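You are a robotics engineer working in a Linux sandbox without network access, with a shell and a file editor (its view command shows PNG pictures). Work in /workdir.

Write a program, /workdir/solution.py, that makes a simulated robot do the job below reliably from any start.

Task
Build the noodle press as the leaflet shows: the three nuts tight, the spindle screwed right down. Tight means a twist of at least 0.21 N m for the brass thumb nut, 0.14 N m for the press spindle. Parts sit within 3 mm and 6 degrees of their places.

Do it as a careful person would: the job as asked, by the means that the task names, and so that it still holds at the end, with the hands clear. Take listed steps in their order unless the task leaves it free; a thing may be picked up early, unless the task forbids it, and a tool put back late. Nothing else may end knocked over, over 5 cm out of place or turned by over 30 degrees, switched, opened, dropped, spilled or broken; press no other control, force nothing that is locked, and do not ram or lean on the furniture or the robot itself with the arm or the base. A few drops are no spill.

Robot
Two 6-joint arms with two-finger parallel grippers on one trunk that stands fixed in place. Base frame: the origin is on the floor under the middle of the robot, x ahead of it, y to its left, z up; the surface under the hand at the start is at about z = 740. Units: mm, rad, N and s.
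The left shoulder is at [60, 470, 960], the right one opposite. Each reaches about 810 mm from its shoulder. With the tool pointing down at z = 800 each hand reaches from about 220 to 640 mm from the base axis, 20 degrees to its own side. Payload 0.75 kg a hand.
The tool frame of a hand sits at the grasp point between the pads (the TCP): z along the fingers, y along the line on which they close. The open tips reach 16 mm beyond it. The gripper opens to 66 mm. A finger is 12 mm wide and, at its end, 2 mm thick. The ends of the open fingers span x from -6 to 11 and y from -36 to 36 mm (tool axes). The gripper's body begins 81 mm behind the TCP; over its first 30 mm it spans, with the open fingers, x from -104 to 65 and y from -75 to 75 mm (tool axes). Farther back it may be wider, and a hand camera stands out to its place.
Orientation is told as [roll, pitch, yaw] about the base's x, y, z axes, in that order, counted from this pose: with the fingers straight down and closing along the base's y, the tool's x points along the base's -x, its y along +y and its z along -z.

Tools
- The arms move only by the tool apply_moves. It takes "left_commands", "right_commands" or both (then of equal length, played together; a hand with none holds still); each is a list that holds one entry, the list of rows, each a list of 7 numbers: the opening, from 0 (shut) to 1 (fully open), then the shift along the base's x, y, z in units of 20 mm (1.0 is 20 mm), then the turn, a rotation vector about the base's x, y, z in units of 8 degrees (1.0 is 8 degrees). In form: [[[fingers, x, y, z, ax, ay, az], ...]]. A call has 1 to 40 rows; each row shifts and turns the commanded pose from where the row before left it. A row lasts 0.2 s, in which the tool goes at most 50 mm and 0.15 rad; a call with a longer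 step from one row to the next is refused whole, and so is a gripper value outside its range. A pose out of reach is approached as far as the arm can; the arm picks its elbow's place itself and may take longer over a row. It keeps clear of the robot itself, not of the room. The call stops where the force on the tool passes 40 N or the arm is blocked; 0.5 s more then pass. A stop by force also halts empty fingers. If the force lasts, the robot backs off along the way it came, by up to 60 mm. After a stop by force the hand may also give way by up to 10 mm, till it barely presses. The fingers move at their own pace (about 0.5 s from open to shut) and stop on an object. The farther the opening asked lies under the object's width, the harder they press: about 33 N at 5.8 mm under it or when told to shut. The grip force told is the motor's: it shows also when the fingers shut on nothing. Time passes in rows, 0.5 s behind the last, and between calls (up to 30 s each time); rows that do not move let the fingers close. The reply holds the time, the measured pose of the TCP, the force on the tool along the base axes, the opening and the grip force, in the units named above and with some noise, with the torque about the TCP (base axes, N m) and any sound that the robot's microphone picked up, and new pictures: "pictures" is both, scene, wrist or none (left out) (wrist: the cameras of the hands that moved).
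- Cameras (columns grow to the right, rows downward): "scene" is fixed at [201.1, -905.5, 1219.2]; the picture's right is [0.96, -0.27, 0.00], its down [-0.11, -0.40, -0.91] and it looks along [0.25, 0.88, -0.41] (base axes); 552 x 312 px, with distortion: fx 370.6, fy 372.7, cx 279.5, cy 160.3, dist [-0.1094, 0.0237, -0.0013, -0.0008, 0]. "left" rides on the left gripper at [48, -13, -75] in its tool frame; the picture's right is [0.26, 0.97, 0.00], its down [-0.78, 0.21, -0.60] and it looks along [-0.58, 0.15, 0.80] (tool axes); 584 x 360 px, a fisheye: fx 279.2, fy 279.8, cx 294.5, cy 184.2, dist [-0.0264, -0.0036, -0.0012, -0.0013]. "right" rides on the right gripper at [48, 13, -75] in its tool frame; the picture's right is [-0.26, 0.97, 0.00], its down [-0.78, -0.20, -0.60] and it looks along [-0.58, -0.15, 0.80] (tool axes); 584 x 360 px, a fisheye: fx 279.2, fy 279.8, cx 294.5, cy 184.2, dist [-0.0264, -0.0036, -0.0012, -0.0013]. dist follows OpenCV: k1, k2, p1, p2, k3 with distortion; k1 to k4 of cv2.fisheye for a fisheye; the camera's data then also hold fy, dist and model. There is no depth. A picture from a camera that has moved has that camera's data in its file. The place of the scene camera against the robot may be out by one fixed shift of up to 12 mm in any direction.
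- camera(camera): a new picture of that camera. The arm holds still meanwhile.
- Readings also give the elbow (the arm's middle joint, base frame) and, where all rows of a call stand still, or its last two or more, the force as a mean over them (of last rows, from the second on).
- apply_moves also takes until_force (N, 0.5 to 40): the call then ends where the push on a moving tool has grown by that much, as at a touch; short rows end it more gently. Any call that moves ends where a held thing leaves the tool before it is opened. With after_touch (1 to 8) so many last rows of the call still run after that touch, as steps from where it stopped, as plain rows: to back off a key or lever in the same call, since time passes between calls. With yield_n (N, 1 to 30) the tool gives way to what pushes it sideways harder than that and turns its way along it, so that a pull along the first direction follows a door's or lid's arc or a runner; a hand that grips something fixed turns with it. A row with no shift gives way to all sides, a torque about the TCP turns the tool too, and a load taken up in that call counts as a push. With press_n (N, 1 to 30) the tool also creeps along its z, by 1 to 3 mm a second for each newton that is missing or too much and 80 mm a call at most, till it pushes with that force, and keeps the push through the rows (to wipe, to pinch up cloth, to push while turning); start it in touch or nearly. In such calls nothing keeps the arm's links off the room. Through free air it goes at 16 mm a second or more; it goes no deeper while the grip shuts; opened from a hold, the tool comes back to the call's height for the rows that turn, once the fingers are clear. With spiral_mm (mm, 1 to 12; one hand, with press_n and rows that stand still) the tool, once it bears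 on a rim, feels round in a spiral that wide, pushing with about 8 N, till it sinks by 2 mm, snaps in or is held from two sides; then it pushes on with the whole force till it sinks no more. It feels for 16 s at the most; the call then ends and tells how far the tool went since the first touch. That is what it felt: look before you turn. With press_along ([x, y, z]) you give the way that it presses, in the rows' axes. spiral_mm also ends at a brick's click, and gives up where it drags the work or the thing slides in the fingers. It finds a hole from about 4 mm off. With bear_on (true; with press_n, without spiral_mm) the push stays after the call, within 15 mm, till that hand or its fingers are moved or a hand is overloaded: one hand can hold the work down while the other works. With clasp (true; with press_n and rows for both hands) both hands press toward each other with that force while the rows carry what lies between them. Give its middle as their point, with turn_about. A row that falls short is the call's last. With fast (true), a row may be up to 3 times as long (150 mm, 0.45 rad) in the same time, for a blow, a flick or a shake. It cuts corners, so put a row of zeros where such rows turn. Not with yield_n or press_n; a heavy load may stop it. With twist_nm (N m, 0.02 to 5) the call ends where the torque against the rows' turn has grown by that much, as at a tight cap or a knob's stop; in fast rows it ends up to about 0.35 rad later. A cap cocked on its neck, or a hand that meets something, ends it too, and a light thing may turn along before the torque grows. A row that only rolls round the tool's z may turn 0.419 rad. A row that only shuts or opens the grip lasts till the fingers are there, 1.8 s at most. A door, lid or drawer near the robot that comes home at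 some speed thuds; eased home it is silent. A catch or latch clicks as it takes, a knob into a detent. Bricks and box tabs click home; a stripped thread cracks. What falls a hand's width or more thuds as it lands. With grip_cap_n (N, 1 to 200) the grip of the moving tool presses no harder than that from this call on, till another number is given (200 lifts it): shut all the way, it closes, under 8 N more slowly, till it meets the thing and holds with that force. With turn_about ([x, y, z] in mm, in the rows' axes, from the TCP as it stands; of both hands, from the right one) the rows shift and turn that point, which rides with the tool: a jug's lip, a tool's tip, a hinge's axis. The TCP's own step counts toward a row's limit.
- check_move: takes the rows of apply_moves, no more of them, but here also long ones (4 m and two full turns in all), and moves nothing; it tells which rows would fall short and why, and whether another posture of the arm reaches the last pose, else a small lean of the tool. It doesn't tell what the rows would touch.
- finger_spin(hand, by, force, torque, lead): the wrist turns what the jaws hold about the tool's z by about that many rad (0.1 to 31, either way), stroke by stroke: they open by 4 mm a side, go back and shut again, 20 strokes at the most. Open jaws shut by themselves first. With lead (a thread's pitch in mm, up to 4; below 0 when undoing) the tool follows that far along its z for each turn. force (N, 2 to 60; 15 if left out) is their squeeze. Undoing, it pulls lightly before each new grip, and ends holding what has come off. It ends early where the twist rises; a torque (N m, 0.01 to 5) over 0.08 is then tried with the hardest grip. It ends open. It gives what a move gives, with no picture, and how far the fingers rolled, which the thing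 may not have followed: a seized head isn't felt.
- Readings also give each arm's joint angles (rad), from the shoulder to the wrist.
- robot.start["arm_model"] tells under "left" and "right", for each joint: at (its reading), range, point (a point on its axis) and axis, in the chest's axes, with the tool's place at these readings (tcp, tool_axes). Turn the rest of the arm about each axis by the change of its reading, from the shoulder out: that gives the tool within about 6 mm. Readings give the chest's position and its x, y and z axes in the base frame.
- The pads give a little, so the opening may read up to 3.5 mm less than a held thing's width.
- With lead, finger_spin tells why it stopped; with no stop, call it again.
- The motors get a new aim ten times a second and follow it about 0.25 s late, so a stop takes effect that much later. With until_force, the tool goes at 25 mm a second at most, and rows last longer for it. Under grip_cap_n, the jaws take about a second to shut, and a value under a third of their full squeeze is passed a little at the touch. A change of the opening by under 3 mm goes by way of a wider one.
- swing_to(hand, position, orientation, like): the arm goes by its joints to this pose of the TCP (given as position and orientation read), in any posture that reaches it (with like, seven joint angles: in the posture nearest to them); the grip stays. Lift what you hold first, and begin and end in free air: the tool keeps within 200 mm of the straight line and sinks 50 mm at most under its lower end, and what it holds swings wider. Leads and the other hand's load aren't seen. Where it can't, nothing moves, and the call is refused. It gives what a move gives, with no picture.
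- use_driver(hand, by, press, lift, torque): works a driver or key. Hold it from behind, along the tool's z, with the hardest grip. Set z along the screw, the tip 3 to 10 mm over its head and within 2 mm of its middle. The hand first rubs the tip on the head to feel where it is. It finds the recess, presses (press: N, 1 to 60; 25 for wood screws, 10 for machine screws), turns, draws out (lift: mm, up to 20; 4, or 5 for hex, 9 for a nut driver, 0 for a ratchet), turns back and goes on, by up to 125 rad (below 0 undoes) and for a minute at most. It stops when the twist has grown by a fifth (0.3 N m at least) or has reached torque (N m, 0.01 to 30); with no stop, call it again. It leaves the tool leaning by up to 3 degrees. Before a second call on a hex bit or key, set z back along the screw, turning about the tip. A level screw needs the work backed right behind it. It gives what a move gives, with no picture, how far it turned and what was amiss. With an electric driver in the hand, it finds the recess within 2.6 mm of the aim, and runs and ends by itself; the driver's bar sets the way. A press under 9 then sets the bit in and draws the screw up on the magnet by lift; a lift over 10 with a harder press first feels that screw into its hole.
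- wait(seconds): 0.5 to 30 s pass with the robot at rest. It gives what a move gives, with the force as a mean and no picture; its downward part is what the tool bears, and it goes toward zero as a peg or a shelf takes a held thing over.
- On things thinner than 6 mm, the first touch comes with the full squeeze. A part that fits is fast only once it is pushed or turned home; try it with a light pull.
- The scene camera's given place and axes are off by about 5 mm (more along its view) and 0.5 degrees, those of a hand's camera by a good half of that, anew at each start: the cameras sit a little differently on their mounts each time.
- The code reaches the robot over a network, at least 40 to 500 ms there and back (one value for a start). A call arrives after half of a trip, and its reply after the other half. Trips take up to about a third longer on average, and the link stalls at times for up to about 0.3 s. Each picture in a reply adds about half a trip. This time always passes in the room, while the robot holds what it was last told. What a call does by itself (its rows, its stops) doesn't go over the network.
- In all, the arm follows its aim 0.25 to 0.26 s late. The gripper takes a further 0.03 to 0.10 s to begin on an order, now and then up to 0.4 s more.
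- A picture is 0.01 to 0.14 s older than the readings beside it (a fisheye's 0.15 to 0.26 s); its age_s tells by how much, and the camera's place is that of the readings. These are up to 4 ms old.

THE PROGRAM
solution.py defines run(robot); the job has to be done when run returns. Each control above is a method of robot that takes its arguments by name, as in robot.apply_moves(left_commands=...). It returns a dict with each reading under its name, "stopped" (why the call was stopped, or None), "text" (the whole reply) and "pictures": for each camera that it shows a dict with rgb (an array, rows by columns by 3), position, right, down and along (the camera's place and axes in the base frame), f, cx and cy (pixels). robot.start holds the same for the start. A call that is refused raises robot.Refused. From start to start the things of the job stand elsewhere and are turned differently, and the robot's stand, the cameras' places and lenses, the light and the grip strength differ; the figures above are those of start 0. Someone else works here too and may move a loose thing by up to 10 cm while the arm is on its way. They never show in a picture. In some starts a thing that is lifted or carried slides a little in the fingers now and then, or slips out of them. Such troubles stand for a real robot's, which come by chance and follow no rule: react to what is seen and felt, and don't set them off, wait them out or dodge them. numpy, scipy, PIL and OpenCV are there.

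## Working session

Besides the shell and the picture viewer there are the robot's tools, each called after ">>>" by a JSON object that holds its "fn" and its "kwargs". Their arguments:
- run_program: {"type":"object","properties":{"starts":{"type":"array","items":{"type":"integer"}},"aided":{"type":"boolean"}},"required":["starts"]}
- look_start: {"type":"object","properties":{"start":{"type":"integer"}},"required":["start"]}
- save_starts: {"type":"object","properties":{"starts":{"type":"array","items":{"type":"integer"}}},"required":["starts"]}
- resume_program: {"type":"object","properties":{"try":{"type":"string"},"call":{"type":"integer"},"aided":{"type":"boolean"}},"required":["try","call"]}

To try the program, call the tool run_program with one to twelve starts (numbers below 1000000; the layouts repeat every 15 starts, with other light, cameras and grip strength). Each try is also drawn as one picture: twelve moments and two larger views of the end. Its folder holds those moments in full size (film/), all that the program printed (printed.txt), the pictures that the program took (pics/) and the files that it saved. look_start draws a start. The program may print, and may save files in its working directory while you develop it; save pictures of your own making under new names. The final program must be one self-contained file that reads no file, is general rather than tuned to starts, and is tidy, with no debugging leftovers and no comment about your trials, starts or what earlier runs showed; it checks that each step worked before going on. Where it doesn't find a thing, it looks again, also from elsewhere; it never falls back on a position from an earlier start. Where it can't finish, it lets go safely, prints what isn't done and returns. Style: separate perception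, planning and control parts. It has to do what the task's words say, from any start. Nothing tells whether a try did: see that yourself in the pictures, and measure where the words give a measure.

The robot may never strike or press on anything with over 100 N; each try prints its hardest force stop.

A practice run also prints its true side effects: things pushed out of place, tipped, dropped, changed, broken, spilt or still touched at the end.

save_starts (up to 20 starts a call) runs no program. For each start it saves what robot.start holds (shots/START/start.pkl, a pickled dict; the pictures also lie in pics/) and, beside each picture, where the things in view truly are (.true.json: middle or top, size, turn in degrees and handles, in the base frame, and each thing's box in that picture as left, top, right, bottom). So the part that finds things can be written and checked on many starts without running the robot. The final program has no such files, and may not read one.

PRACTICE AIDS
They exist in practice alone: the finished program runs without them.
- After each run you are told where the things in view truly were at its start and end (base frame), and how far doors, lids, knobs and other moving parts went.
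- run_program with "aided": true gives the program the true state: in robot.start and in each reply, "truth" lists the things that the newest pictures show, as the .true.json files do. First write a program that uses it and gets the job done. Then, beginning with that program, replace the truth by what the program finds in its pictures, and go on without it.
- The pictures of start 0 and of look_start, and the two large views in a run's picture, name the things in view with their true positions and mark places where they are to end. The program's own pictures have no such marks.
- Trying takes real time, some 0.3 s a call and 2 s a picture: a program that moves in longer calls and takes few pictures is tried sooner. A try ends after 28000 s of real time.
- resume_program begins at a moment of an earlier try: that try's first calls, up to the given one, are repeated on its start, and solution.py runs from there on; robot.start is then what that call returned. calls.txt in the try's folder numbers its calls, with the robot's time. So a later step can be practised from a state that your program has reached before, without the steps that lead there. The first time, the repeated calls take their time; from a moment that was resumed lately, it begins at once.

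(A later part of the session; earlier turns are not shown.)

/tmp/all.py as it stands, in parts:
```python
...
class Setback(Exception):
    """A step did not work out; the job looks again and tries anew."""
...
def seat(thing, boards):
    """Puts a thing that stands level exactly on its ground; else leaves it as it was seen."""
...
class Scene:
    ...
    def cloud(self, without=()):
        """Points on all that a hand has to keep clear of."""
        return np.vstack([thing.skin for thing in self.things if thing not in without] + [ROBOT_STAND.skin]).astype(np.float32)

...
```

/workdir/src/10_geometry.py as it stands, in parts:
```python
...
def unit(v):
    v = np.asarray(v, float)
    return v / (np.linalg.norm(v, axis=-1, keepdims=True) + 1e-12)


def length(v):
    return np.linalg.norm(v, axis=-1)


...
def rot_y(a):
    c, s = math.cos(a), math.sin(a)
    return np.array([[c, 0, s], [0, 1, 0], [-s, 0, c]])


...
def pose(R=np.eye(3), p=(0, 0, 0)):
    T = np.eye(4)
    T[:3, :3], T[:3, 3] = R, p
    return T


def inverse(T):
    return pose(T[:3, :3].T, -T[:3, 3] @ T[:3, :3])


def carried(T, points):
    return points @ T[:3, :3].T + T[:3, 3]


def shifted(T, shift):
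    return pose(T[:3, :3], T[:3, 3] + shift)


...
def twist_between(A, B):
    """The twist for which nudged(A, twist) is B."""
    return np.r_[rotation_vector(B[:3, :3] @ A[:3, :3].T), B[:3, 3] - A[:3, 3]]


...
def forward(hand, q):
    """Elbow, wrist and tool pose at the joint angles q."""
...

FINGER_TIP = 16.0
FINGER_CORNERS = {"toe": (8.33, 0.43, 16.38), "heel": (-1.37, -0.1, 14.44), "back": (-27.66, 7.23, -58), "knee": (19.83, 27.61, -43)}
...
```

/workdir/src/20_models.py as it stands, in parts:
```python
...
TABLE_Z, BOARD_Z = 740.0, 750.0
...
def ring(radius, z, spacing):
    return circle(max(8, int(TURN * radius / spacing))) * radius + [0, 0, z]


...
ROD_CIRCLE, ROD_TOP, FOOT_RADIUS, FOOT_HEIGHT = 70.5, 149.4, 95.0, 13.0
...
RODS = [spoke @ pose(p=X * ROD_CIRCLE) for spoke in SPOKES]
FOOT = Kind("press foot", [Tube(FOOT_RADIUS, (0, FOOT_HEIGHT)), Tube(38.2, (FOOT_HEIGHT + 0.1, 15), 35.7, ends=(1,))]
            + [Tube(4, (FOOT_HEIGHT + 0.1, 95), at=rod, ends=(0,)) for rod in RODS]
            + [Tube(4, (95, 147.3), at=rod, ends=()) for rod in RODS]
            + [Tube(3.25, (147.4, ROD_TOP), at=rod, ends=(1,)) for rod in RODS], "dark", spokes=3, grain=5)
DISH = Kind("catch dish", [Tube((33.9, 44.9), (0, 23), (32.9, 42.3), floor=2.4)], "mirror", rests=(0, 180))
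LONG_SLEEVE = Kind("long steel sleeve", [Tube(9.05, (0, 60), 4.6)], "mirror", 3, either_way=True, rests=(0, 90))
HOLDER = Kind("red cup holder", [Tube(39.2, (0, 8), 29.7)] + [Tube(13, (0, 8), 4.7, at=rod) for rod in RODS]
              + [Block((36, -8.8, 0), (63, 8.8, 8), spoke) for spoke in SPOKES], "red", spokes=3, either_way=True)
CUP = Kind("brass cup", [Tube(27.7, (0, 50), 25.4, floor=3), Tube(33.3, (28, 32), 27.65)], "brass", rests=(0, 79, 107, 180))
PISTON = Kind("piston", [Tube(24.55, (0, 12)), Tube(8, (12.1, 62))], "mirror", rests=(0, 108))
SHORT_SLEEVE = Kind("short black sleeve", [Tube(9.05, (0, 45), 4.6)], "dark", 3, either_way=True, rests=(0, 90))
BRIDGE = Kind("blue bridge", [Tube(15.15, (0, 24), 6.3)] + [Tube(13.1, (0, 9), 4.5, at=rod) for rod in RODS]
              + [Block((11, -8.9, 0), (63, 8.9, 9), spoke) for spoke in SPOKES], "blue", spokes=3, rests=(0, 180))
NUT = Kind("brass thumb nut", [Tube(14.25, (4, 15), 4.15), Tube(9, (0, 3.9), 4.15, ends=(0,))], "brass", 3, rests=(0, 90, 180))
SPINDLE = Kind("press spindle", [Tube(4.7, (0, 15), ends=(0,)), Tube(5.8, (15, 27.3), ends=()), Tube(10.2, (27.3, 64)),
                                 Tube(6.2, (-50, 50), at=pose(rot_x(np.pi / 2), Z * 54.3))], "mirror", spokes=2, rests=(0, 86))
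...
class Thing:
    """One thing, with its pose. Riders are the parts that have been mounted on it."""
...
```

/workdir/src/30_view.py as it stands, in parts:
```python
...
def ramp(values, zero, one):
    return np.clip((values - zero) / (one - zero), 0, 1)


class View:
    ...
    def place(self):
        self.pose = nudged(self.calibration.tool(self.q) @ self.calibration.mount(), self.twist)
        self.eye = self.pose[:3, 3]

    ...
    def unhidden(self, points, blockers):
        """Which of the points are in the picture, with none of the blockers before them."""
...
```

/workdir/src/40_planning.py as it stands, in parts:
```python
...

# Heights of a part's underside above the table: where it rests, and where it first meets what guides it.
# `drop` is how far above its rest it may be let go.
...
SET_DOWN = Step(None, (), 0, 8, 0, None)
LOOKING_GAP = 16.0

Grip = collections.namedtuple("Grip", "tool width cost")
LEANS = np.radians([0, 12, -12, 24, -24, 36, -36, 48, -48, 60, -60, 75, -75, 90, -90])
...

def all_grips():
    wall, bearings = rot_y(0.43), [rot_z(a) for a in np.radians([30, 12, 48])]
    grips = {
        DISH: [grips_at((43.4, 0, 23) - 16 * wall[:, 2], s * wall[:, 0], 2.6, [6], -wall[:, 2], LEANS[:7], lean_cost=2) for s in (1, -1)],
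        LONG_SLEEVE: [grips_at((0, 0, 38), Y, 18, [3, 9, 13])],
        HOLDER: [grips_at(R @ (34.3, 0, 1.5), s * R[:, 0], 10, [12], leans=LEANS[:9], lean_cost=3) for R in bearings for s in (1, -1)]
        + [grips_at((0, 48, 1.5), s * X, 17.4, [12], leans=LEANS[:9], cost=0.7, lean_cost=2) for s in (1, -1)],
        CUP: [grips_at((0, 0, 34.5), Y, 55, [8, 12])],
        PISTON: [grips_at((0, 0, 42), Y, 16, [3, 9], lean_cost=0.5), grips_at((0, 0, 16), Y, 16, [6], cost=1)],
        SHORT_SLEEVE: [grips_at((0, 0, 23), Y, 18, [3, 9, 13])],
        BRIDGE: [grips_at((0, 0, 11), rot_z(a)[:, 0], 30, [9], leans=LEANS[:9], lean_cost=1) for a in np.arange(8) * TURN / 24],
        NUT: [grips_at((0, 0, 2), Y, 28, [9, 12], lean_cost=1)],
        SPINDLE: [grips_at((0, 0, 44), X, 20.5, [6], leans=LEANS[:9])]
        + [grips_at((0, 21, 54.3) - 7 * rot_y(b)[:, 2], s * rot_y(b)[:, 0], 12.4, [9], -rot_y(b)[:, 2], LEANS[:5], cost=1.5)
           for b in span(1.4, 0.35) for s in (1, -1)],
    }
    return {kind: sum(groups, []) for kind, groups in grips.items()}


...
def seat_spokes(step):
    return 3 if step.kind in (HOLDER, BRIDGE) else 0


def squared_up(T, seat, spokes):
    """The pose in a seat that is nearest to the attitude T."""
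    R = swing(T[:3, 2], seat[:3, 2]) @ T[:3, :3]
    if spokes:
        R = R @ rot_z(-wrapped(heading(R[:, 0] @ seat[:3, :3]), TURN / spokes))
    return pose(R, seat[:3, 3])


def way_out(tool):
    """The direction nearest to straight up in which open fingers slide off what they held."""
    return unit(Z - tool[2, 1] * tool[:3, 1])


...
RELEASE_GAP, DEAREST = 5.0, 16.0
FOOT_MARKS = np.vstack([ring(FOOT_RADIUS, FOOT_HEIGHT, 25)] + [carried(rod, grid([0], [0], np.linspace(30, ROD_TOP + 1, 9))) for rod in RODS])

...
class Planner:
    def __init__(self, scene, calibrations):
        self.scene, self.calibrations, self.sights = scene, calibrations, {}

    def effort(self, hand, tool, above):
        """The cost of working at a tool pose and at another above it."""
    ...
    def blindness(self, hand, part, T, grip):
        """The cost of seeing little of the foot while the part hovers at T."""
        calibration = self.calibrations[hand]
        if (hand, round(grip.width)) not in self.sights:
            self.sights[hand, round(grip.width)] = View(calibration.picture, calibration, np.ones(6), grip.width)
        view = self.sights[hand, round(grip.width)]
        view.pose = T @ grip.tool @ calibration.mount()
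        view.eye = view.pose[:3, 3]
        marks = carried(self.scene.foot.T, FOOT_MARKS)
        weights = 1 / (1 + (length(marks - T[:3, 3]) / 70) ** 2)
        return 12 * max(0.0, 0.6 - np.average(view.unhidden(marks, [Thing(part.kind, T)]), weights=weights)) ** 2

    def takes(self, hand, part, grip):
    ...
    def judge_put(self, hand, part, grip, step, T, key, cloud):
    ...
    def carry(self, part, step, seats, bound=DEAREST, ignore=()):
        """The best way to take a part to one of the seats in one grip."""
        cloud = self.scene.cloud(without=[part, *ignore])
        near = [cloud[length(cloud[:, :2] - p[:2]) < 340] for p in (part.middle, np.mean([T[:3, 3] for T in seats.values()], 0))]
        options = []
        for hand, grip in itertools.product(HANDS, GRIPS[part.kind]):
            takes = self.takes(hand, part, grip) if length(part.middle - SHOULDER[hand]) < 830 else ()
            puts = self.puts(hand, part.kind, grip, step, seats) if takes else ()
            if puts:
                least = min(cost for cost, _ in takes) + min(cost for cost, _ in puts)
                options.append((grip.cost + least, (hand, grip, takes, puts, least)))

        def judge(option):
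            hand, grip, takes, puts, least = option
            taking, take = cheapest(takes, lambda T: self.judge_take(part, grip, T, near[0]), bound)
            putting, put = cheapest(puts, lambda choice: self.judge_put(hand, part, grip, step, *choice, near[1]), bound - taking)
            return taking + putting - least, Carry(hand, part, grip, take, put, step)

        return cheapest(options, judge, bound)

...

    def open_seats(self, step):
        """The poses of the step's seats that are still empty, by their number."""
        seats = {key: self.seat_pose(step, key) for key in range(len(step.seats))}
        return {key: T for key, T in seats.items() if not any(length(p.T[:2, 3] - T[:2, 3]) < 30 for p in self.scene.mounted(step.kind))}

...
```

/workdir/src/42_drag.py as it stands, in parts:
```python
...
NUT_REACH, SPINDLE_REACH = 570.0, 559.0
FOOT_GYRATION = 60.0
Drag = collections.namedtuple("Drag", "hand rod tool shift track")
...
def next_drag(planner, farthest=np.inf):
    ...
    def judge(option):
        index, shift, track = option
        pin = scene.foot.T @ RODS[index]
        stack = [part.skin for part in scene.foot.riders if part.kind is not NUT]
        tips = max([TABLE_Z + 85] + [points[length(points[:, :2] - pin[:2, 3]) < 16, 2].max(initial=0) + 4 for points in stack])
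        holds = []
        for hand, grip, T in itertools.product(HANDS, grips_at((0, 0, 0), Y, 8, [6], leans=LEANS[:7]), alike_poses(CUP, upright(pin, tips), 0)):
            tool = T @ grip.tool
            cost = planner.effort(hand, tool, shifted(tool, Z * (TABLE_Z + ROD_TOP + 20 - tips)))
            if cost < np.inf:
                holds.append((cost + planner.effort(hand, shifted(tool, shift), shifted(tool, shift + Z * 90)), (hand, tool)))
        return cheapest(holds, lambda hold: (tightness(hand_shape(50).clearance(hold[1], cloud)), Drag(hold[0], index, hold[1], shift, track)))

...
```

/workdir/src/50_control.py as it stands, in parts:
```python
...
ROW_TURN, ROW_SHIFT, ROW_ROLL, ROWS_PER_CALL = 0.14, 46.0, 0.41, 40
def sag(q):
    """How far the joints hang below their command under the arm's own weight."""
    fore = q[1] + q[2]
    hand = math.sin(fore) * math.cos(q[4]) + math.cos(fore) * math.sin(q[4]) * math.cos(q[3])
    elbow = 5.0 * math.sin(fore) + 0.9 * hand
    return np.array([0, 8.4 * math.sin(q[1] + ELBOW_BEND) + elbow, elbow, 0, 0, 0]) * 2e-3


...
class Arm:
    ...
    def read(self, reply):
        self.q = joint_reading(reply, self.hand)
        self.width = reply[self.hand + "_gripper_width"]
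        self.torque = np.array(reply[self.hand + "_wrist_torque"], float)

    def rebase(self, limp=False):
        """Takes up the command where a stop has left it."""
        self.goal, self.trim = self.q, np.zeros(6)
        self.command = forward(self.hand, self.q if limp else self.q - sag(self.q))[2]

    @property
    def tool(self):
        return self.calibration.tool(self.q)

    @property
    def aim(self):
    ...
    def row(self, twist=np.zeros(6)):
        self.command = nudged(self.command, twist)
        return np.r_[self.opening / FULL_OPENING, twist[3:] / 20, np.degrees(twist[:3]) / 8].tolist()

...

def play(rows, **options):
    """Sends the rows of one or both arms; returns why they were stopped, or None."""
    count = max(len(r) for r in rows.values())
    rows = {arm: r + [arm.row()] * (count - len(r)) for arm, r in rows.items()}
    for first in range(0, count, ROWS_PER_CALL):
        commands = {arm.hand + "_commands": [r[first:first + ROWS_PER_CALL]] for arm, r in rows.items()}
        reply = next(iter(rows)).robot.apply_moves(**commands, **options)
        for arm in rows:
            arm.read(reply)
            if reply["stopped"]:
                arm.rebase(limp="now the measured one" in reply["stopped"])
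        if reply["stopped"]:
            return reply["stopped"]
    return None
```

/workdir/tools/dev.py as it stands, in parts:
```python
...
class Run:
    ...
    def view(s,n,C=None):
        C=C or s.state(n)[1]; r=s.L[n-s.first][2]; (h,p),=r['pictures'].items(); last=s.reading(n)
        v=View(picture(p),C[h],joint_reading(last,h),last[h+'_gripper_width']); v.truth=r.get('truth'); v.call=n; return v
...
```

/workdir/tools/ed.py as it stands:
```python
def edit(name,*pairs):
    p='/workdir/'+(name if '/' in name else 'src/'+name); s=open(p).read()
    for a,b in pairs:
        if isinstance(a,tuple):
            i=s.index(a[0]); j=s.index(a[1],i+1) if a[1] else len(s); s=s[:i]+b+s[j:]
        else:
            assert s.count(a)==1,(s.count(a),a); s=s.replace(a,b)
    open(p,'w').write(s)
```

View /workdir/start0/pics/000_scene.png

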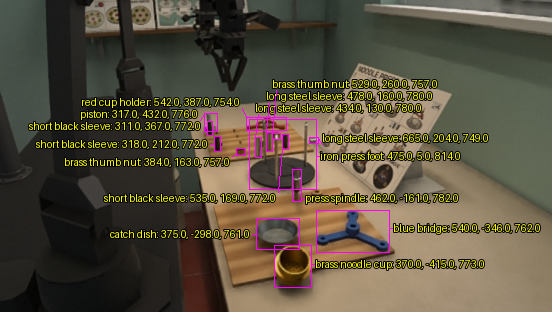

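```bash
cd /workdir; python tools/tr.py 015_start51 454-600 | cut -c1-160
```

```text
454 1086s track 0.69 foot (333.3,-25.1,813.1) t0.2 err(4.3,7.9,-0.9) t0
454 1086s seated 0.35 short (268.8,0.1,843) t1.0 err(3.8,6.1,0) t0 gap (1.2,-1.5,0.6)(-0.7,-0.9,0)
454 1086s state, cpu 106
454 1086s CARRY right short (370.4,-202.9,773.4) t0.0 err(5.4,4.1,1.4) t0 lean 0>0 w18 to (343,-95,820) drop 0
457 1096s track 0.61 short (370.8,-203.6,773.2) t0.0 err(5.8,3.4,1.2) t0
460 1103s close True w16.9 miss (1.3,0,1.7)(0.1,-0.3,0.1)
461 1108s enter
462 1108s held 0.49 short (342.4,-99,928.7) t1.7 err(3.4,3,3.7) t0 slid (3,1.2,-2)(-1,-1.4,0.3)
462 1108s track 0.71 foot (332.9,-29.1,814.6) t0.2 err(3.9,3.9,0.6) t0
462 1108s seat gap (0.4,-0.6,-85.2)(-1.7,0.3,0) miss (1.5,-2.2,0.5)(0,-0.1,0.1) w16.9
468 1121s held 0.50 short (344.2,-95.7,904.5) t11.4 err(4.2,3.3,2.5) t13 slid (5.6,-0.6,-1.2)(0.6,12.3,-0.3)
468 1121s track 0.71 foot (332.8,-28.9,814.6) t0.2 err(3.8,4.1,0.6) t0
468 1121s seat gap (1.2,0.5,-61.5)(9.2,-6.7,0) miss (0.8,3.3,6.3)(0.9,-0.4,0) w16.9
468 1121s entered
469 1124s wiggle, miss (-1,0.6,6.8)(0.3,-0.1,0.1)
470 1129s wiggle, miss (-0.6,0.2,6.1)(0.5,-0.3,0.1)
471 1134s let go, miss (-1.1,0.1,6)(0.6,-0.2,0.1) w16.9
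474 1137s track 0.67 foot (332.8,-28.3,815) t0.2 err(3.8,4.7,1) t0
474 1137s seated 0.33 short (342.6,-97.9,844.4) t1.2 err(4.6,5.1,1.4) t0 gap (0.4,0.5,0.3)(1,-0.9,0)
474 1137s state, cpu 108
474 1137s CARRY left short (333.3,140,774.9) t0.0 err(0.3,3,2.9) t0 lean 12>12 w18 to (388,15,821) drop 0
477 1147s track 0.65 short (333.5,145.7,773.3) t0.0 err(0.5,8.7,1.3) t0
479 1150s track 0.67 short (334,145.5,772.9) t0.0 err(1,8.5,0.9) t0
482 1156s close True w17.4 miss (0.7,-1.3,0)(-0.4,-0.4,0.4)
483 1162s enter
484 1162s held 0.62 short (387.7,14.5,926.8) t0.5 err(3.7,8.5,-0.2) t0 slid (1.9,0.1,-1.9)(-0.3,0.2,0)
484 1162s track 0.69 foot (333.4,-25.6,812.9) t0.4 err(4.4,7.4,-1.1) t0
484 1162s seat gap (1.4,2.9,-84.8)(0,0.5,0) miss (-0.8,-2.6,-2.4)(0.2,-0.1,0.2) w17.4
486 1165s held 0.58 short (390.7,16.9,924.8) t0.2 err(3.7,7.9,-0.2) t0 slid (-0.1,0,0)(0,-0.1,0)
486 1165s track 0.70 foot (333.2,-25.4,813.2) t0.4 err(4.2,7.6,-0.8) t0
486 1165s seat gap (-1.8,0.9,-82.7)(0.2,0.4,0) miss (-0.1,0.1,-1.1)(-0.2,-0.2,0.1) w17.4
492 1178s held 0.58 short (390.3,15.1,900.5) t11.5 err(3.3,8.1,0.5) t12 slid (5.3,-0.5,-2.7)(1,12,-0.2)
492 1178s track 0.70 foot (333.6,-25.2,813.3) t0.5 err(4.6,7.8,-0.7) t0
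492 1178s seat gap (1.8,-0.5,-59)(-8.9,-6.6,0.1) miss (0,-2.8,3.7)(-0.8,-0.3,0) w16.9
492 1178s entered
493 1181s let go, miss (-1.8,0.1,4.5)(-0.1,0.2,0) w16.9
496 1184s track 0.64 foot (333.7,-24.9,813.1) t0.3 err(4.7,8.1,-0.9) t0
496 1184s seated 0.55 short (388.9,17.5,843.1) t0.3 err(3.9,8.5,0.1) t0 gap (-0.2,-0.9,1)(0,-0.4,0)
496 1184s state, cpu 111
496 1184s CARRY right bridge (533.4,-431.4,764.6) t0.0 err(7.7,5.8,2.6) t0 lean 12>12 w30 to (334,-25,865) drop 0
499 1195s track 0.74 bridge (534.6,-432.8,763.4) t0.0 err(8.9,4.4,1.4) t0
503 1203s close True w30.1 miss (0.8,-0.2,1)(-0.1,-0.1,0)
504 1210s enter
505 1210s held 0.63 bridge (333,-29.4,914.1) t0.5 err(3.2,4.1,1.1) t1 slid (1.8,0,-0.3)(0.3,0.1,0.2)
505 1210s track 0.65 foot (332.9,-28.1,814.1) t0.3 err(3.9,4.9,0.1) t0
505 1210s seat gap (0,1.2,-36.4)(0.6,0.3,0.4) miss (-0.9,-3.8,-1.4)(-0.6,0.1,0) w30.1
511 1224s held 0.63 bridge (334,-27.1,901.9) t0.3 err(3.1,4.5,1.9) t0 slid (0.7,0,-1.4)(0,0.7,0.1)
511 1224s track 0.64 foot (332.9,-28.1,814.3) t0.1 err(3.9,4.9,0.3) t0
511 1224s seat gap (-1,-1,-24.1)(0.1,0.4,0.2) miss (0.7,0.6,14.3)(0.5,-0.4,-0.3) w30.1
511 1224s wiggle, miss (0.7,0.6,14.3)(0.5,-0.4,-0.3)
513 1229s held 0.65 bridge (331.7,-28.8,885.5) t0.4 err(2.9,3.7,1.5) t0 slid (0.1,-0.1,-1)(0.5,-0.6,0.3)
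513 1229s track 0.66 foot (332.6,-28.1,814.2) t0.2 err(3.6,4.9,0.2) t0
513 1229s seat gap (1,0.7,-7.8)(0.4,0.4,0.4) miss (-1.6,-0.7,-3.2)(-0.4,0.1,0) w30.1
513 1229s entered
514 1232s let go, miss (-0.6,-1.1,5.1)(0,-0.3,0) w30.1
517 1235s track 0.66 foot (333,-28.2,814.1) t0.3 err(4,4.8,0.1) t0
517 1235s seated 0.66 bridge (332.2,-28,879.5) t0.4 err(3.4,3.6,1.5) t0 gap (-1,0.5,1.9)(0.1,-0.1,-0.2)
517 1235s state, cpu 114
517 1235s CARRY left nut (465.7,124.7,758.3) t0.0 err(0.7,7.7,1.3) t0 lean 0>0 w28 to (268,-2,883) drop 0
520 1246s track 0.57 nut (466.1,127.3,759.2) t0.0 err(1.1,10.3,2.2) t0
525 1257s close True w27.6 miss (0.5,-0.9,-1.2)(-0.1,-0.2,0)
526 1263s enter
527 1263s held 0.51 nut (272.2,-4.1,914.3) t5.4 err(5.2,4.9,-2.7) t0 slid (-1,0.7,0)(-2.6,-4,-0.1)
527 1263s track 0.67 foot (333.1,-25.3,813.6) t0.1 err(4.1,7.7,-0.4) t0
527 1263s seat gap (-4.9,5.8,-24.1)(2.4,4.9,0) miss (2.3,-1.6,2.1)(-0.4,-0.7,-0.2) w27.6
530 1269s held 0.57 nut (269.1,0.9,912.9) t0.3 err(5.1,4.9,-2.1) t5 slid (0.3,0.1,-0.3)(-0.1,0.4,0)
530 1269s track 0.68 foot (333.1,-25.6,813.2) t0.2 err(4.1,7.4,-0.8) t0
530 1269s seat gap (-1.1,-0.1,-23)(-0.3,0,0) miss (-0.1,-0.5,1.3)(0,0.1,0.1) w27.6
536 1282s held 0.57 nut (267.6,1.9,895.2) t4.6 err(4.6,4.9,-0.8) t3 slid (0.4,-0.3,-1.5)(0.1,-4.1,-0.1)
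536 1282s track 0.70 foot (333.3,-25.3,813.4) t0.2 err(4.3,7.7,-0.6) t0
536 1282s seat gap (0.4,-0.3,-5.1)(4.3,1.9,0) miss (-1.3,0.5,8.9)(-0.7,0,-0.1) w27.4
536 1282s wiggle, miss (-1.3,0.5,8.9)(-0.7,0,-0.1)
538 1288s held 0.60 nut (268.7,-0.1,889.4) t3.6 err(4.7,5.9,-1.6) t0 slid (-0.7,0.2,-0.8)(-1.7,1.1,-0.2)
538 1288s track 0.67 foot (333.4,-25.1,813.6) t0.2 err(4.4,7.9,-0.4) t0
538 1288s seat gap (-0.8,1.6,0.9)(2.5,2.9,0) miss (-0.6,-0.6,2.6)(-0.6,0,-0.3) w27.4
538 1288s entered
539 1290s let go, miss (-0.9,-0.6,3.3)(-0.5,0.1,-0.6) w27.4
542 1293s track 0.68 foot (333,-25.5,813.5) t0.1 err(4,7.5,-0.5) t0
542 1293s seated 0.53 nut (267.6,0.9,891.6) t1.3 err(3.6,5.9,0.6) t0 gap (-0.3,0.2,1.5)(0.2,1.1,0)
542 1293s state, cpu 118
542 1293s CARRY left nut (518.1,93.8,758.5) t0.0 err(2.1,7.8,1.5) t0 lean 12>12 w28 to (389,18,882) drop 0
544 1299s track 0.59 nut (517.7,97.7,759.8) t0.0 err(1.7,11.7,2.8) t0
550 1313s close True w27.4 miss (-1.7,0.6,-2.8)(-0.1,-0.2,-0.1)
551 1318s enter
552 1318s held 0.53 nut (392.1,14.1,908.9) t6.0 err(6.1,5.1,-3.1) t0 slid (-6,0.8,1.8)(-2.1,-5.8,-0.1)
552 1318s track 0.67 foot (332.9,-25.1,813.6) t0.2 err(3.9,7.9,-0.4) t0
552 1318s seat gap (-4.4,4.6,-18.6)(3.7,4.9,0) miss (-0.9,0.7,-1.7)(0.2,0,0) w27.4
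554 1321s held 0.59 nut (389.2,18.3,912.9) t0.7 err(6.2,4.3,-4.1) t6 slid (0,0.2,0.7)(-0.3,0.9,-0.1)
554 1321s track 0.67 foot (332.9,-25.7,813.3) t0.2 err(3.9,7.3,-0.7) t0
554 1321s seat gap (-1,-0.6,-22.9)(-0.6,0,0) miss (-0.7,0.4,1.9)(-0.4,-0.2,-0.2) w27.4
557 1327s held 0.64 nut (390,17.4,893.1) t5.0 err(6,5.4,-2.9) t2 slid (0.1,0.1,-1.4)(-1,-4.1,0.2)
557 1327s track 0.66 foot (333.3,-25.8,813.5) t0.2 err(4.3,7.2,-0.5) t0
557 1327s seat gap (-2.1,1,-2.9)(3.5,3.4,0) miss (0.8,-0.6,6.9)(-0.7,-0.4,0) w27.3
557 1327s wiggle, miss (0.8,-0.6,6.9)(-0.7,-0.4,0)
559 1333s held 0.38 nut (388.5,18.8,890.6) t9.4 err(5.5,6.8,-1.4) t24 slid (0.6,-0.1,-4.1)(1.3,-4.9,-0.1)
559 1333s track 0.65 foot (333.3,-25.6,813.4) t0.1 err(4.3,7.4,-0.6) t0
559 1333s seat gap (-0.9,0.5,-0.6)(8.2,4.9,0) miss (0,-1,0.6)(-0.5,-0.3,-0.1) w27.3
559 1333s entered
560 1335s let go, miss (-0.7,-0.7,3.4)(-0.2,-0.2,-0.1) w27.3
563 1338s track 0.66 foot (333,-26.1,813.2) t0.1 err(4,6.9,-0.8) t0
563 1338s seated 0.63 nut (388.6,16.9,890.2) t3.4 err(3.6,6.9,-0.8) t0 gap (0.8,-1,0.4)(-1.4,-3,0)
563 1338s state, cpu 121
563 1338s CARRY left nut (378,152.3,761.6) t0.0 err(0,3.3,4.6) t0 lean 24>24 w28 to (343,-96,882) drop 0
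565 1347s track 0.57 nut (376.8,156.5,758.9) t0.0 err(-1.2,7.5,1.9) t0
568 1352s track 0.57 nut (376.7,156.6,758.6) t0.0 err(-1.3,7.6,1.6) t0
572 1361s close True w27.3 miss (1.1,-1,1.2)(-0.1,-0.1,-0.4)
573 1369s enter
574 1369s held 0.53 nut (348.6,-98.8,911.7) t2.3 err(7.6,5.2,-2.3) t0 slid (-4.5,0,4.4)(0,-2.3,0)
574 1369s track 0.51 foot (332.8,-24.3,813.6) t0.1 err(3.8,8.7,-0.4) t0
574 1369s seat gap (-6.1,4.9,-21.6)(1,2.1,0) miss (0.1,0.9,2.8)(0.6,-0.2,-0.4) w27.3
577 1375s held 0.50 nut (345.3,-94,914) t0.7 err(7.3,6,-2) t2 slid (0.3,0.3,-0.5)(-0.8,0.2,0.2)
577 1375s track 0.68 foot (332.9,-24.3,813.5) t0.1 err(3.9,8.7,-0.5) t0
577 1375s seat gap (-2.5,-0.1,-23.9)(-0.5,0.6,0) miss (1.3,-0.5,2.3)(-0.2,-0.1,0.1) w27.3
583 1388s held 0.46 nut (343.3,-94.6,893.3) t1.2 err(5.3,7.4,-1.7) t2 slid (1.1,-0.4,-1.4)(0.8,0.8,-0.1)
583 1388s track 0.67 foot (332.7,-24.3,813.8) t0.1 err(3.7,8.7,-0.2) t0
583 1388s seat gap (-0.5,0.7,-3)(0.9,-0.7,0) miss (0.5,-0.9,7.6)(-1,-0.3,0) w27.3
583 1388s wiggle, miss (0.5,-0.9,7.6)(-1,-0.3,0)
585 1394s held 0.47 nut (344.9,-96,888) t2.6 err(6.9,6,-3) t0 slid (-2.2,0.7,2.2)(-1.6,-2.4,0.3)
585 1394s track 0.66 foot (332.6,-24,813.7) t0.1 err(3.6,9,-0.3) t0
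585 1394s seat gap (-2.5,2.3,2.2)(1.3,2.3,0) miss (-0.2,-1,3.6)(-0.8,-0.4,-0.2) w27.3
585 1394s wiggle, miss (-0.2,-1,3.6)(-0.8,-0.4,-0.2)
587 1398s held 0.53 nut (347.8,-96.6,907.8) t3.7 err(8.8,4.4,-4.2) t0 slid (-1.9,0.8,3.2)(-1.2,-1.6,-0.6)
587 1398s track 0.69 foot (332.7,-24.6,813.8) t0.1 err(3.7,8.4,-0.2) t0
587 1398s seat gap (-5.8,2.5,-17.3)(1,3.5,0) miss (0.7,0,-1)(-0.1,0.1,0) w27.3
590 1403s held 0.51 nut (343.4,-92.3,910.6) t0.1 err(8.4,4.7,-4.4) t4 slid (0.1,0,-0.2)(0,-0.1,0.1)
590 1403s track 0.69 foot (332.8,-24.5,813.5) t0.1 err(3.8,8.5,-0.5) t0
590 1403s seat gap (-0.5,-1.9,-20.6)(-0.1,0.2,0) miss (-0.3,1.6,-1)(0.2,0.1,-0.1) w27.3
596 1416s held 0.45 nut (349.9,-98,890.2) t3.2 err(11.9,3,-5.8) t3 slid (-2.8,0.5,3.5)(-1.4,-1.9,0.4)
596 1416s track 0.68 foot (332.9,-24.6,813.8) t0.2 err(3.9,8.4,-0.2) t0
596 1416s seat gap (-7.4,4,0.3)(1,3,0) miss (2.9,-1.3,7.4)(-0.7,-0.7,0.2) w27.3
596 1416s wiggle, miss (2.9,-1.3,7.4)(-0.7,-0.7,0.2)
597 1420s stopped: stopped in row 15 (left hand): the held thing left the tool ['(0.03,0.01,01)'] {}
597 1420s !! SETBACK the left arm was stopped in row 15 (left hand): the held thing left the tool
597 1420s RECOVER [333. -26.1 813.2]
```

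```bash
cd /workdir; mkdir -p bak; cp -r src bak/src_0815; cat > /tmp/e1.py <<'EOF'
exec(open('/workdir/tools/ed.py').read())
edit('40_planning.py',
(("# Heights of a part's underside","LOOKING_GAP = 16.0"), '''# `rest` and `entry` are heights of a part's underside above the table: in its seat, and where it first meets its guide.
# It is first pushed in by `probe`, and may be let go as far as `drop` above its rest.
Step = collections.namedtuple("Step", "kind seats rest entry probe drop guide")
CENTRE = [np.eye(4)]
STEPS = [
    Step(DISH, CENTRE, 13, 15, 3.5, 0, FOOT),
    Step(LONG_SLEEVE, RODS, 13, ROD_TOP, 11, 45, FOOT),
    Step(HOLDER, CENTRE, 73, ROD_TOP, 8, 25, FOOT),
    Step(CUP, CENTRE, 53, 81, 11, 5, HOLDER),
    Step(PISTON, CENTRE, 56, 103, 10, 20, CUP),
    Step(SHORT_SLEEVE, RODS, 81, ROD_TOP, 11, 25, FOOT),
    Step(BRIDGE, CENTRE, 126, ROD_TOP, 10, 0, FOOT),
    Step(NUT, RODS, 143.5, ROD_TOP, 8.5, 0, FOOT),
    Step(SPINDLE, CENTRE, 135, 150, 11, 0, BRIDGE),
]
SET_DOWN = Step(None, (), 0, 8, 0, 0, None)
'''),
(("Grip = collections.namedtuple","def all_grips"), '''Grip = collections.namedtuple("Grip", "tool width cost lean", defaults=(0.0, 0))
LEANS = (0, 12, -12, 24, -24, 36, -36, 48, -48, 60, -60, 75, -75, 90, -90)


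def grips_at(tips, closing, width, depths, toward=-Z, leans=LEANS, cost=0.0, lean_cost=0.0, best_lean=0):
    """Grips whose fingertips reach down to a point of the part; a depth tells how far beyond the TCP they hold it."""
    R = np.stack([np.cross(closing, toward), closing, toward], 1)
    grips = []
    for lean, depth in itertools.product(leans, depths):
        pad, turn = np.array([PAD_MIDDLE, 0, depth]), rot_y(math.radians(lean))
        beyond = max(turn[2] @ (FINGER_CORNERS[corner] - pad) for corner in ("toe", "heel"))
        tool = pose(R @ turn, tips - toward * beyond) @ pose(p=-pad)
        grips.append(Grip(tool, width, cost + 0.08 * (depth - depths[0]) + lean_cost * math.radians(lean - best_lean) ** 2, lean))
    return grips


'''),
('''        HOLDER: [grips_at(R @ (34.3, 0, 1.5), s * R[:, 0], 10, [12], leans=LEANS[:9], lean_cost=3) for R in bearings for s in (1, -1)]
        + [grips_at((0, 48, 1.5), s * X, 17.4, [12], leans=LEANS[:9], cost=0.7, lean_cost=2) for s in (1, -1)],
''','''        HOLDER: [grips_at(R @ (34.3, 0, 1), s * R[:, 0], 10, [12], **shallow) for R in bearings for s in (1, -1)]
        + [grips_at((0, 48, 1), s * X, 17.4, [12], cost=0.7, **shallow) for s in (1, -1)],
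'''),
('''    grips = {
        DISH''','''    shallow = dict(leans=(12, 0, 24, -12, 36), lean_cost=12, best_lean=11)
    grips = {
        DISH'''),
("NUT: [grips_at((0, 0, 2), Y, 28, [9, 12], lean_cost=1)],","NUT: [grips_at((0, 0, 2), Y, 28, [9, 12], lean_cost=1, best_lean=6)],"),
('''def way_out(tool):''','''def has_entered(step, T, seat):
    """Whether a part at T has got into the guide of its seat; a part for all three rods has to be on each."""
    holes = np.array([place[:3, 3] for place in (RODS if seat_spokes(step) else CENTRE)])
    off = carried(inverse(seat) @ T, holes) - holes
    if step.kind is DISH:
        return length(off[0, :2]) < 2.3 and off[0, 2] < 5
    return length(off[:, :2]).max() < 5.0 and step.rest + off[:, 2].max() < step.entry - 3.0


def sits(step, T, seat):
    """Whether a part at T lies in its seat."""
    gap = twist_between(squared_up(T, seat, seat_spokes(step)), T)
    lowest, highest = (-9.0, 3.3) if step.kind in (NUT, SPINDLE) else (-4.5, 4.5)
    level = length(gap[:2]) < 0.04 + 2.0 / step.kind.reach and abs(gap[2]) < 0.06
    return level and lowest < gap[5] < highest and length(gap[3:5]) < (2.5 if step.kind is DISH else 3.5)


def way_out(tool):'''),
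('''FOOT_MARKS = np.vstack([ring(FOOT_RADIUS, FOOT_HEIGHT, 25)] + [carried''','''RIM_MARKS = ring(FOOT_RADIUS, FOOT_HEIGHT, 25)
FOOT_MARKS = np.vstack([RIM_MARKS] + [carried'''),
('''        self.scene, self.calibrations, self.sights = scene, calibrations, {}
''','''        self.scene, self.calibrations, self.sights = scene, calibrations, {}
        self.failures = collections.Counter()
'''),
('''        return 12 * max(0.0, 0.6 - np.average(view.unhidden(marks, [Thing(part.kind, T)]), weights=weights)) ** 2
''','''        seen = view.unhidden(marks, [Thing(part.kind, T)])
        return 12 * max(0.0, 0.6 - np.average(seen, weights=weights)) ** 2 + 7 * ramp(seen[:len(RIM_MARKS)].mean(), 0.3, 0.0)
'''),
('''                options.append((grip.cost + least, (hand, grip, takes, puts, least)))''',
'''                doubt = 1.2 * self.failures[part.kind, hand, grip.lean]
                options.append((grip.cost + doubt + least, (hand, grip, takes, puts, least)))'''),
('''    def open_seats(self, step):''','''    def check_room(self, hand, part, grip, step, T):
        """Makes sure that the hand still fits over the press after its load has swung."""
        if self.judge_put(hand, part, grip, step, T, 0, self.scene.cloud(without=[part]))[1] is None:
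            raise Setback("the %s has swung too far in the fingers" % part.kind.name)

    def first_open_step(self):
        return next((step for step in STEPS if self.open_seats(step)), None)

    def open_seats(self, step):'''),
)
edit('10_geometry.py',("FINGER_TIP = 16.0","FINGER_TIP, PAD_MIDDLE = 16.0, 3.0"))
edit('42_drag.py',
('''            cost = planner.effort(hand, tool, shifted(tool, Z * (TABLE_Z + ROD_TOP + 20 - tips)))
''','''            cost = planner.effort(hand, tool, shifted(tool, Z * (TABLE_Z + ROD_TOP + 20 - tips))) + 1.5 * (1 - (unit(shift) @ tool[:3, 1]) ** 2)
'''),
('''planner.effort(hand, shifted(tool, shift), shifted(tool, shift + Z * 90))''','''planner.effort(hand, shifted(tool, shift + DRAG_LAG * unit(shift)), shifted(tool, shift + Z * 90))'''),
("FOOT_GYRATION = 60.0","FOOT_GYRATION, DRAG_LAG = 60.0, 50.0"),
)
edit('50_control.py',
('''        self.command = forward(self.hand, self.q if limp else self.q - sag(self.q))[2]
''','''        self.command = forward(self.hand, self.q if limp else self.q - sag(self.q))[2]
        self.sent = self.goal, self.command

    def rewind(self):
        """Forgets rows that were made but never sent."""
        self.goal, self.command = self.sent
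'''),
(("def play(rows",None),'''def play(rows, **options):
    """Sends the rows of one or both arms; returns why they were stopped, or None."""
    robot, count = next(iter(rows)).robot, max(len(r) for r in rows.values())
    rows = {arm: r + [arm.row()] * (count - len(r)) for arm, r in rows.items()}
    for first in range(0, count, ROWS_PER_CALL):
        commands = {arm.hand + "_commands": [r[first:first + ROWS_PER_CALL]] for arm, r in rows.items()}
        try:
            reply = robot.apply_moves(**commands, **options)
        except robot.Refused as refusal:
            reply = {**robot.wait(seconds=0.5), "stopped": "refused: %s" % refusal}
        for arm in rows:
            arm.read(reply)
            arm.sent = arm.goal, arm.command
            if reply["stopped"]:
                arm.rebase(limp="now the measured one" in reply["stopped"])
        if reply["stopped"]:
            return reply["stopped"]
    return None
'''))
EOF
python /tmp/e1.py; cat tools/heldtest.py; grep -n "stopped" runs/015_*/trace.txt | cut -c1-230
```

```text
exec(open('/workdir/tools/dev.py').read())
import re
# relative error between a held part and the foot, against the truth
rng=np.random.default_rng(0); res={}
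for name in sys.argv[1:]:
    R=Run(name); T=open(R.dir+'/trace.txt').read()
    calls=[int(m) for m in re.findall(r'(?m)^ *(\d+) +\S+ +seat gap',T)]; done=collections.Counter()
    for n in calls:
        S,C=R.state(n); v=R.view(n,C); ft=near_truth(v,FOOT,np.zeros(3)); key=max(m for m in R.states if m<=n)
        done[key]+=1
        if ft is None or done[key]>6: continue
        m=re.search(r'(?m)^ *%d +\S+ +held \S+ (.*?) \((.*?)\)'%n,T); kind=_ALL[m[1]]; mid=np.array(eval(m[2]))
        t=near_truth(v,kind,mid)
        if t is None or t['tilt']>2: continue
        off=S.foot.middle-truemid(ft); part=truething(t); part.T=shifted(part.T,truemid(t)-part.middle+off+rng.normal(0,1,3))
        if kind.spokes==3: pass
        S.loose=[p for p in S.loose if length(p.middle-part.middle)>100]+[part]
        ih=inverse(v.tool)@part.T; ih[1,3]+=0
        a=S.track_held(v,part,ih); b=S.track_foot([v])
        if b<.22: print('foot lost',name,n); continue
        tf=truething(ft).T; k=min(range(3),key=lambda k:abs(wrapped(heading(S.foot.T[:3,0])-heading(tf[:3,0])+k*TURN/3)))
        F=S.foot.T@pose(rot_z(k*TURN/3)); e=tf[:3,:3]@(carried(inverse(F),part.middle)-carried(inverse(tf),truemid(t)))
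        res.setdefault(kind.name,[]).append(np.r_[length(e[:2]),e[2],e@unit(part.middle-v.eye),np.degrees(wrapped(heading(F[:3,0])-heading(tf[:3,0]))),np.degrees(tilt_of(F)),a,b])
        if length(e[:2])>2: print(name,n,kind.name,e,res[kind.name][-1])
for k,r in res.items(): print(k,len(r),'xy z ray yaw tilt scores: mean',np.mean(r,0),'sd',np.std(r,0))
runs/015_start51/trace.txt:590: 597 1420.9    stopped: stopped in row 15 (left hand): the held thing left the tool; the commanded pose is now the measured one ['(0.03,0.01,-0.01)'] {}
runs/015_start51/trace.txt:591: 597 1420.9 !! SETBACK the left arm was stopped in row 15 (left hand): the held thing left the tool; the commanded pose is now the measured one
runs/015_start54/trace.txt:28:  48  121.3    stopped: stopped in row 11 (right hand): the held thing left the tool; the commanded pose is now the measured one ['(0.09,-0.17,-0.01)'] {}
runs/015_start54/trace.txt:29:  48  121.3 !! SETBACK the right arm was stopped in row 11 (right hand): the held thing left the tool; the commanded pose is now the measured one
runs/015_start54/trace.txt:161: 184  430.6    stopped: stopped in row 6 (left hand): the held thing left the tool; the commanded pose is now the measured one ['(-0.03,0.09,0.00)'] {}
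runs/015_start54/trace.txt:162: 184  430.6 !! SETBACK the left arm was stopped in row 6 (left hand): the held thing left the tool; the commanded pose is now the measured one
runs/015_start54/trace.txt:189: 202  473.0    stopped: stopped in row 4 (left hand): the held thing left the tool; the commanded pose is now the measured one ['(0.02,0.04,0.00)'] {}
runs/015_start54/trace.txt:190: 202  473.0 !! SETBACK the left arm was stopped in row 4 (left hand): the held thing left the tool; the commanded pose is now the measured one
runs/015_start54/trace.txt:241: 234  555.6    stopped: stopped in row 6 (left hand): the held thing left the tool; the commanded pose is now the measured one ['(0.05,0.06,0.07)'] {}
runs/015_start54/trace.txt:242: 234  555.6 !! SETBACK the left arm was stopped in row 6 (left hand): the held thing left the tool; the commanded pose is now the measured one
runs/015_start54/trace.txt:273: 255  612.7    stopped: stopped in row 5 (left hand): the held thing left the tool; the commanded pose is now the measured one ['(-0.05,-0.04,-0.03)'] {}
runs/015_start54/trace.txt:274: 255  612.7 !! SETBACK the left arm was stopped in row 5 (left hand): the held thing left the tool; the commanded pose is now the measured one
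runs/015_start55/trace.txt:780: 702 1678.8    stopped: stopped in row 7 (left hand): the force on the tool passed its limit at 40 N (the readings are from after the stop); the commanded pose is now the measured one ['(0.00,-0.03,0
runs/015_start55/trace.txt:781: 702 1678.8 !! SETBACK the left arm was stopped in row 7 (left hand): the force on the tool passed its limit at 40 N (the readings are from after the stop); the commanded pose is now the measured one
runs/015_start55/trace.txt:783: 703 1681.6    stopped: stopped in row 9 (left hand): the held thing left the tool; the commanded pose is now the measured one ['(0.09,-0.03,0.01)'] {}
runs/015_start55/trace.txt:784: 703 1681.6 !! SETBACK the left arm was stopped in row 9 (left hand): the held thing left the tool; the commanded pose is now the measured one
```

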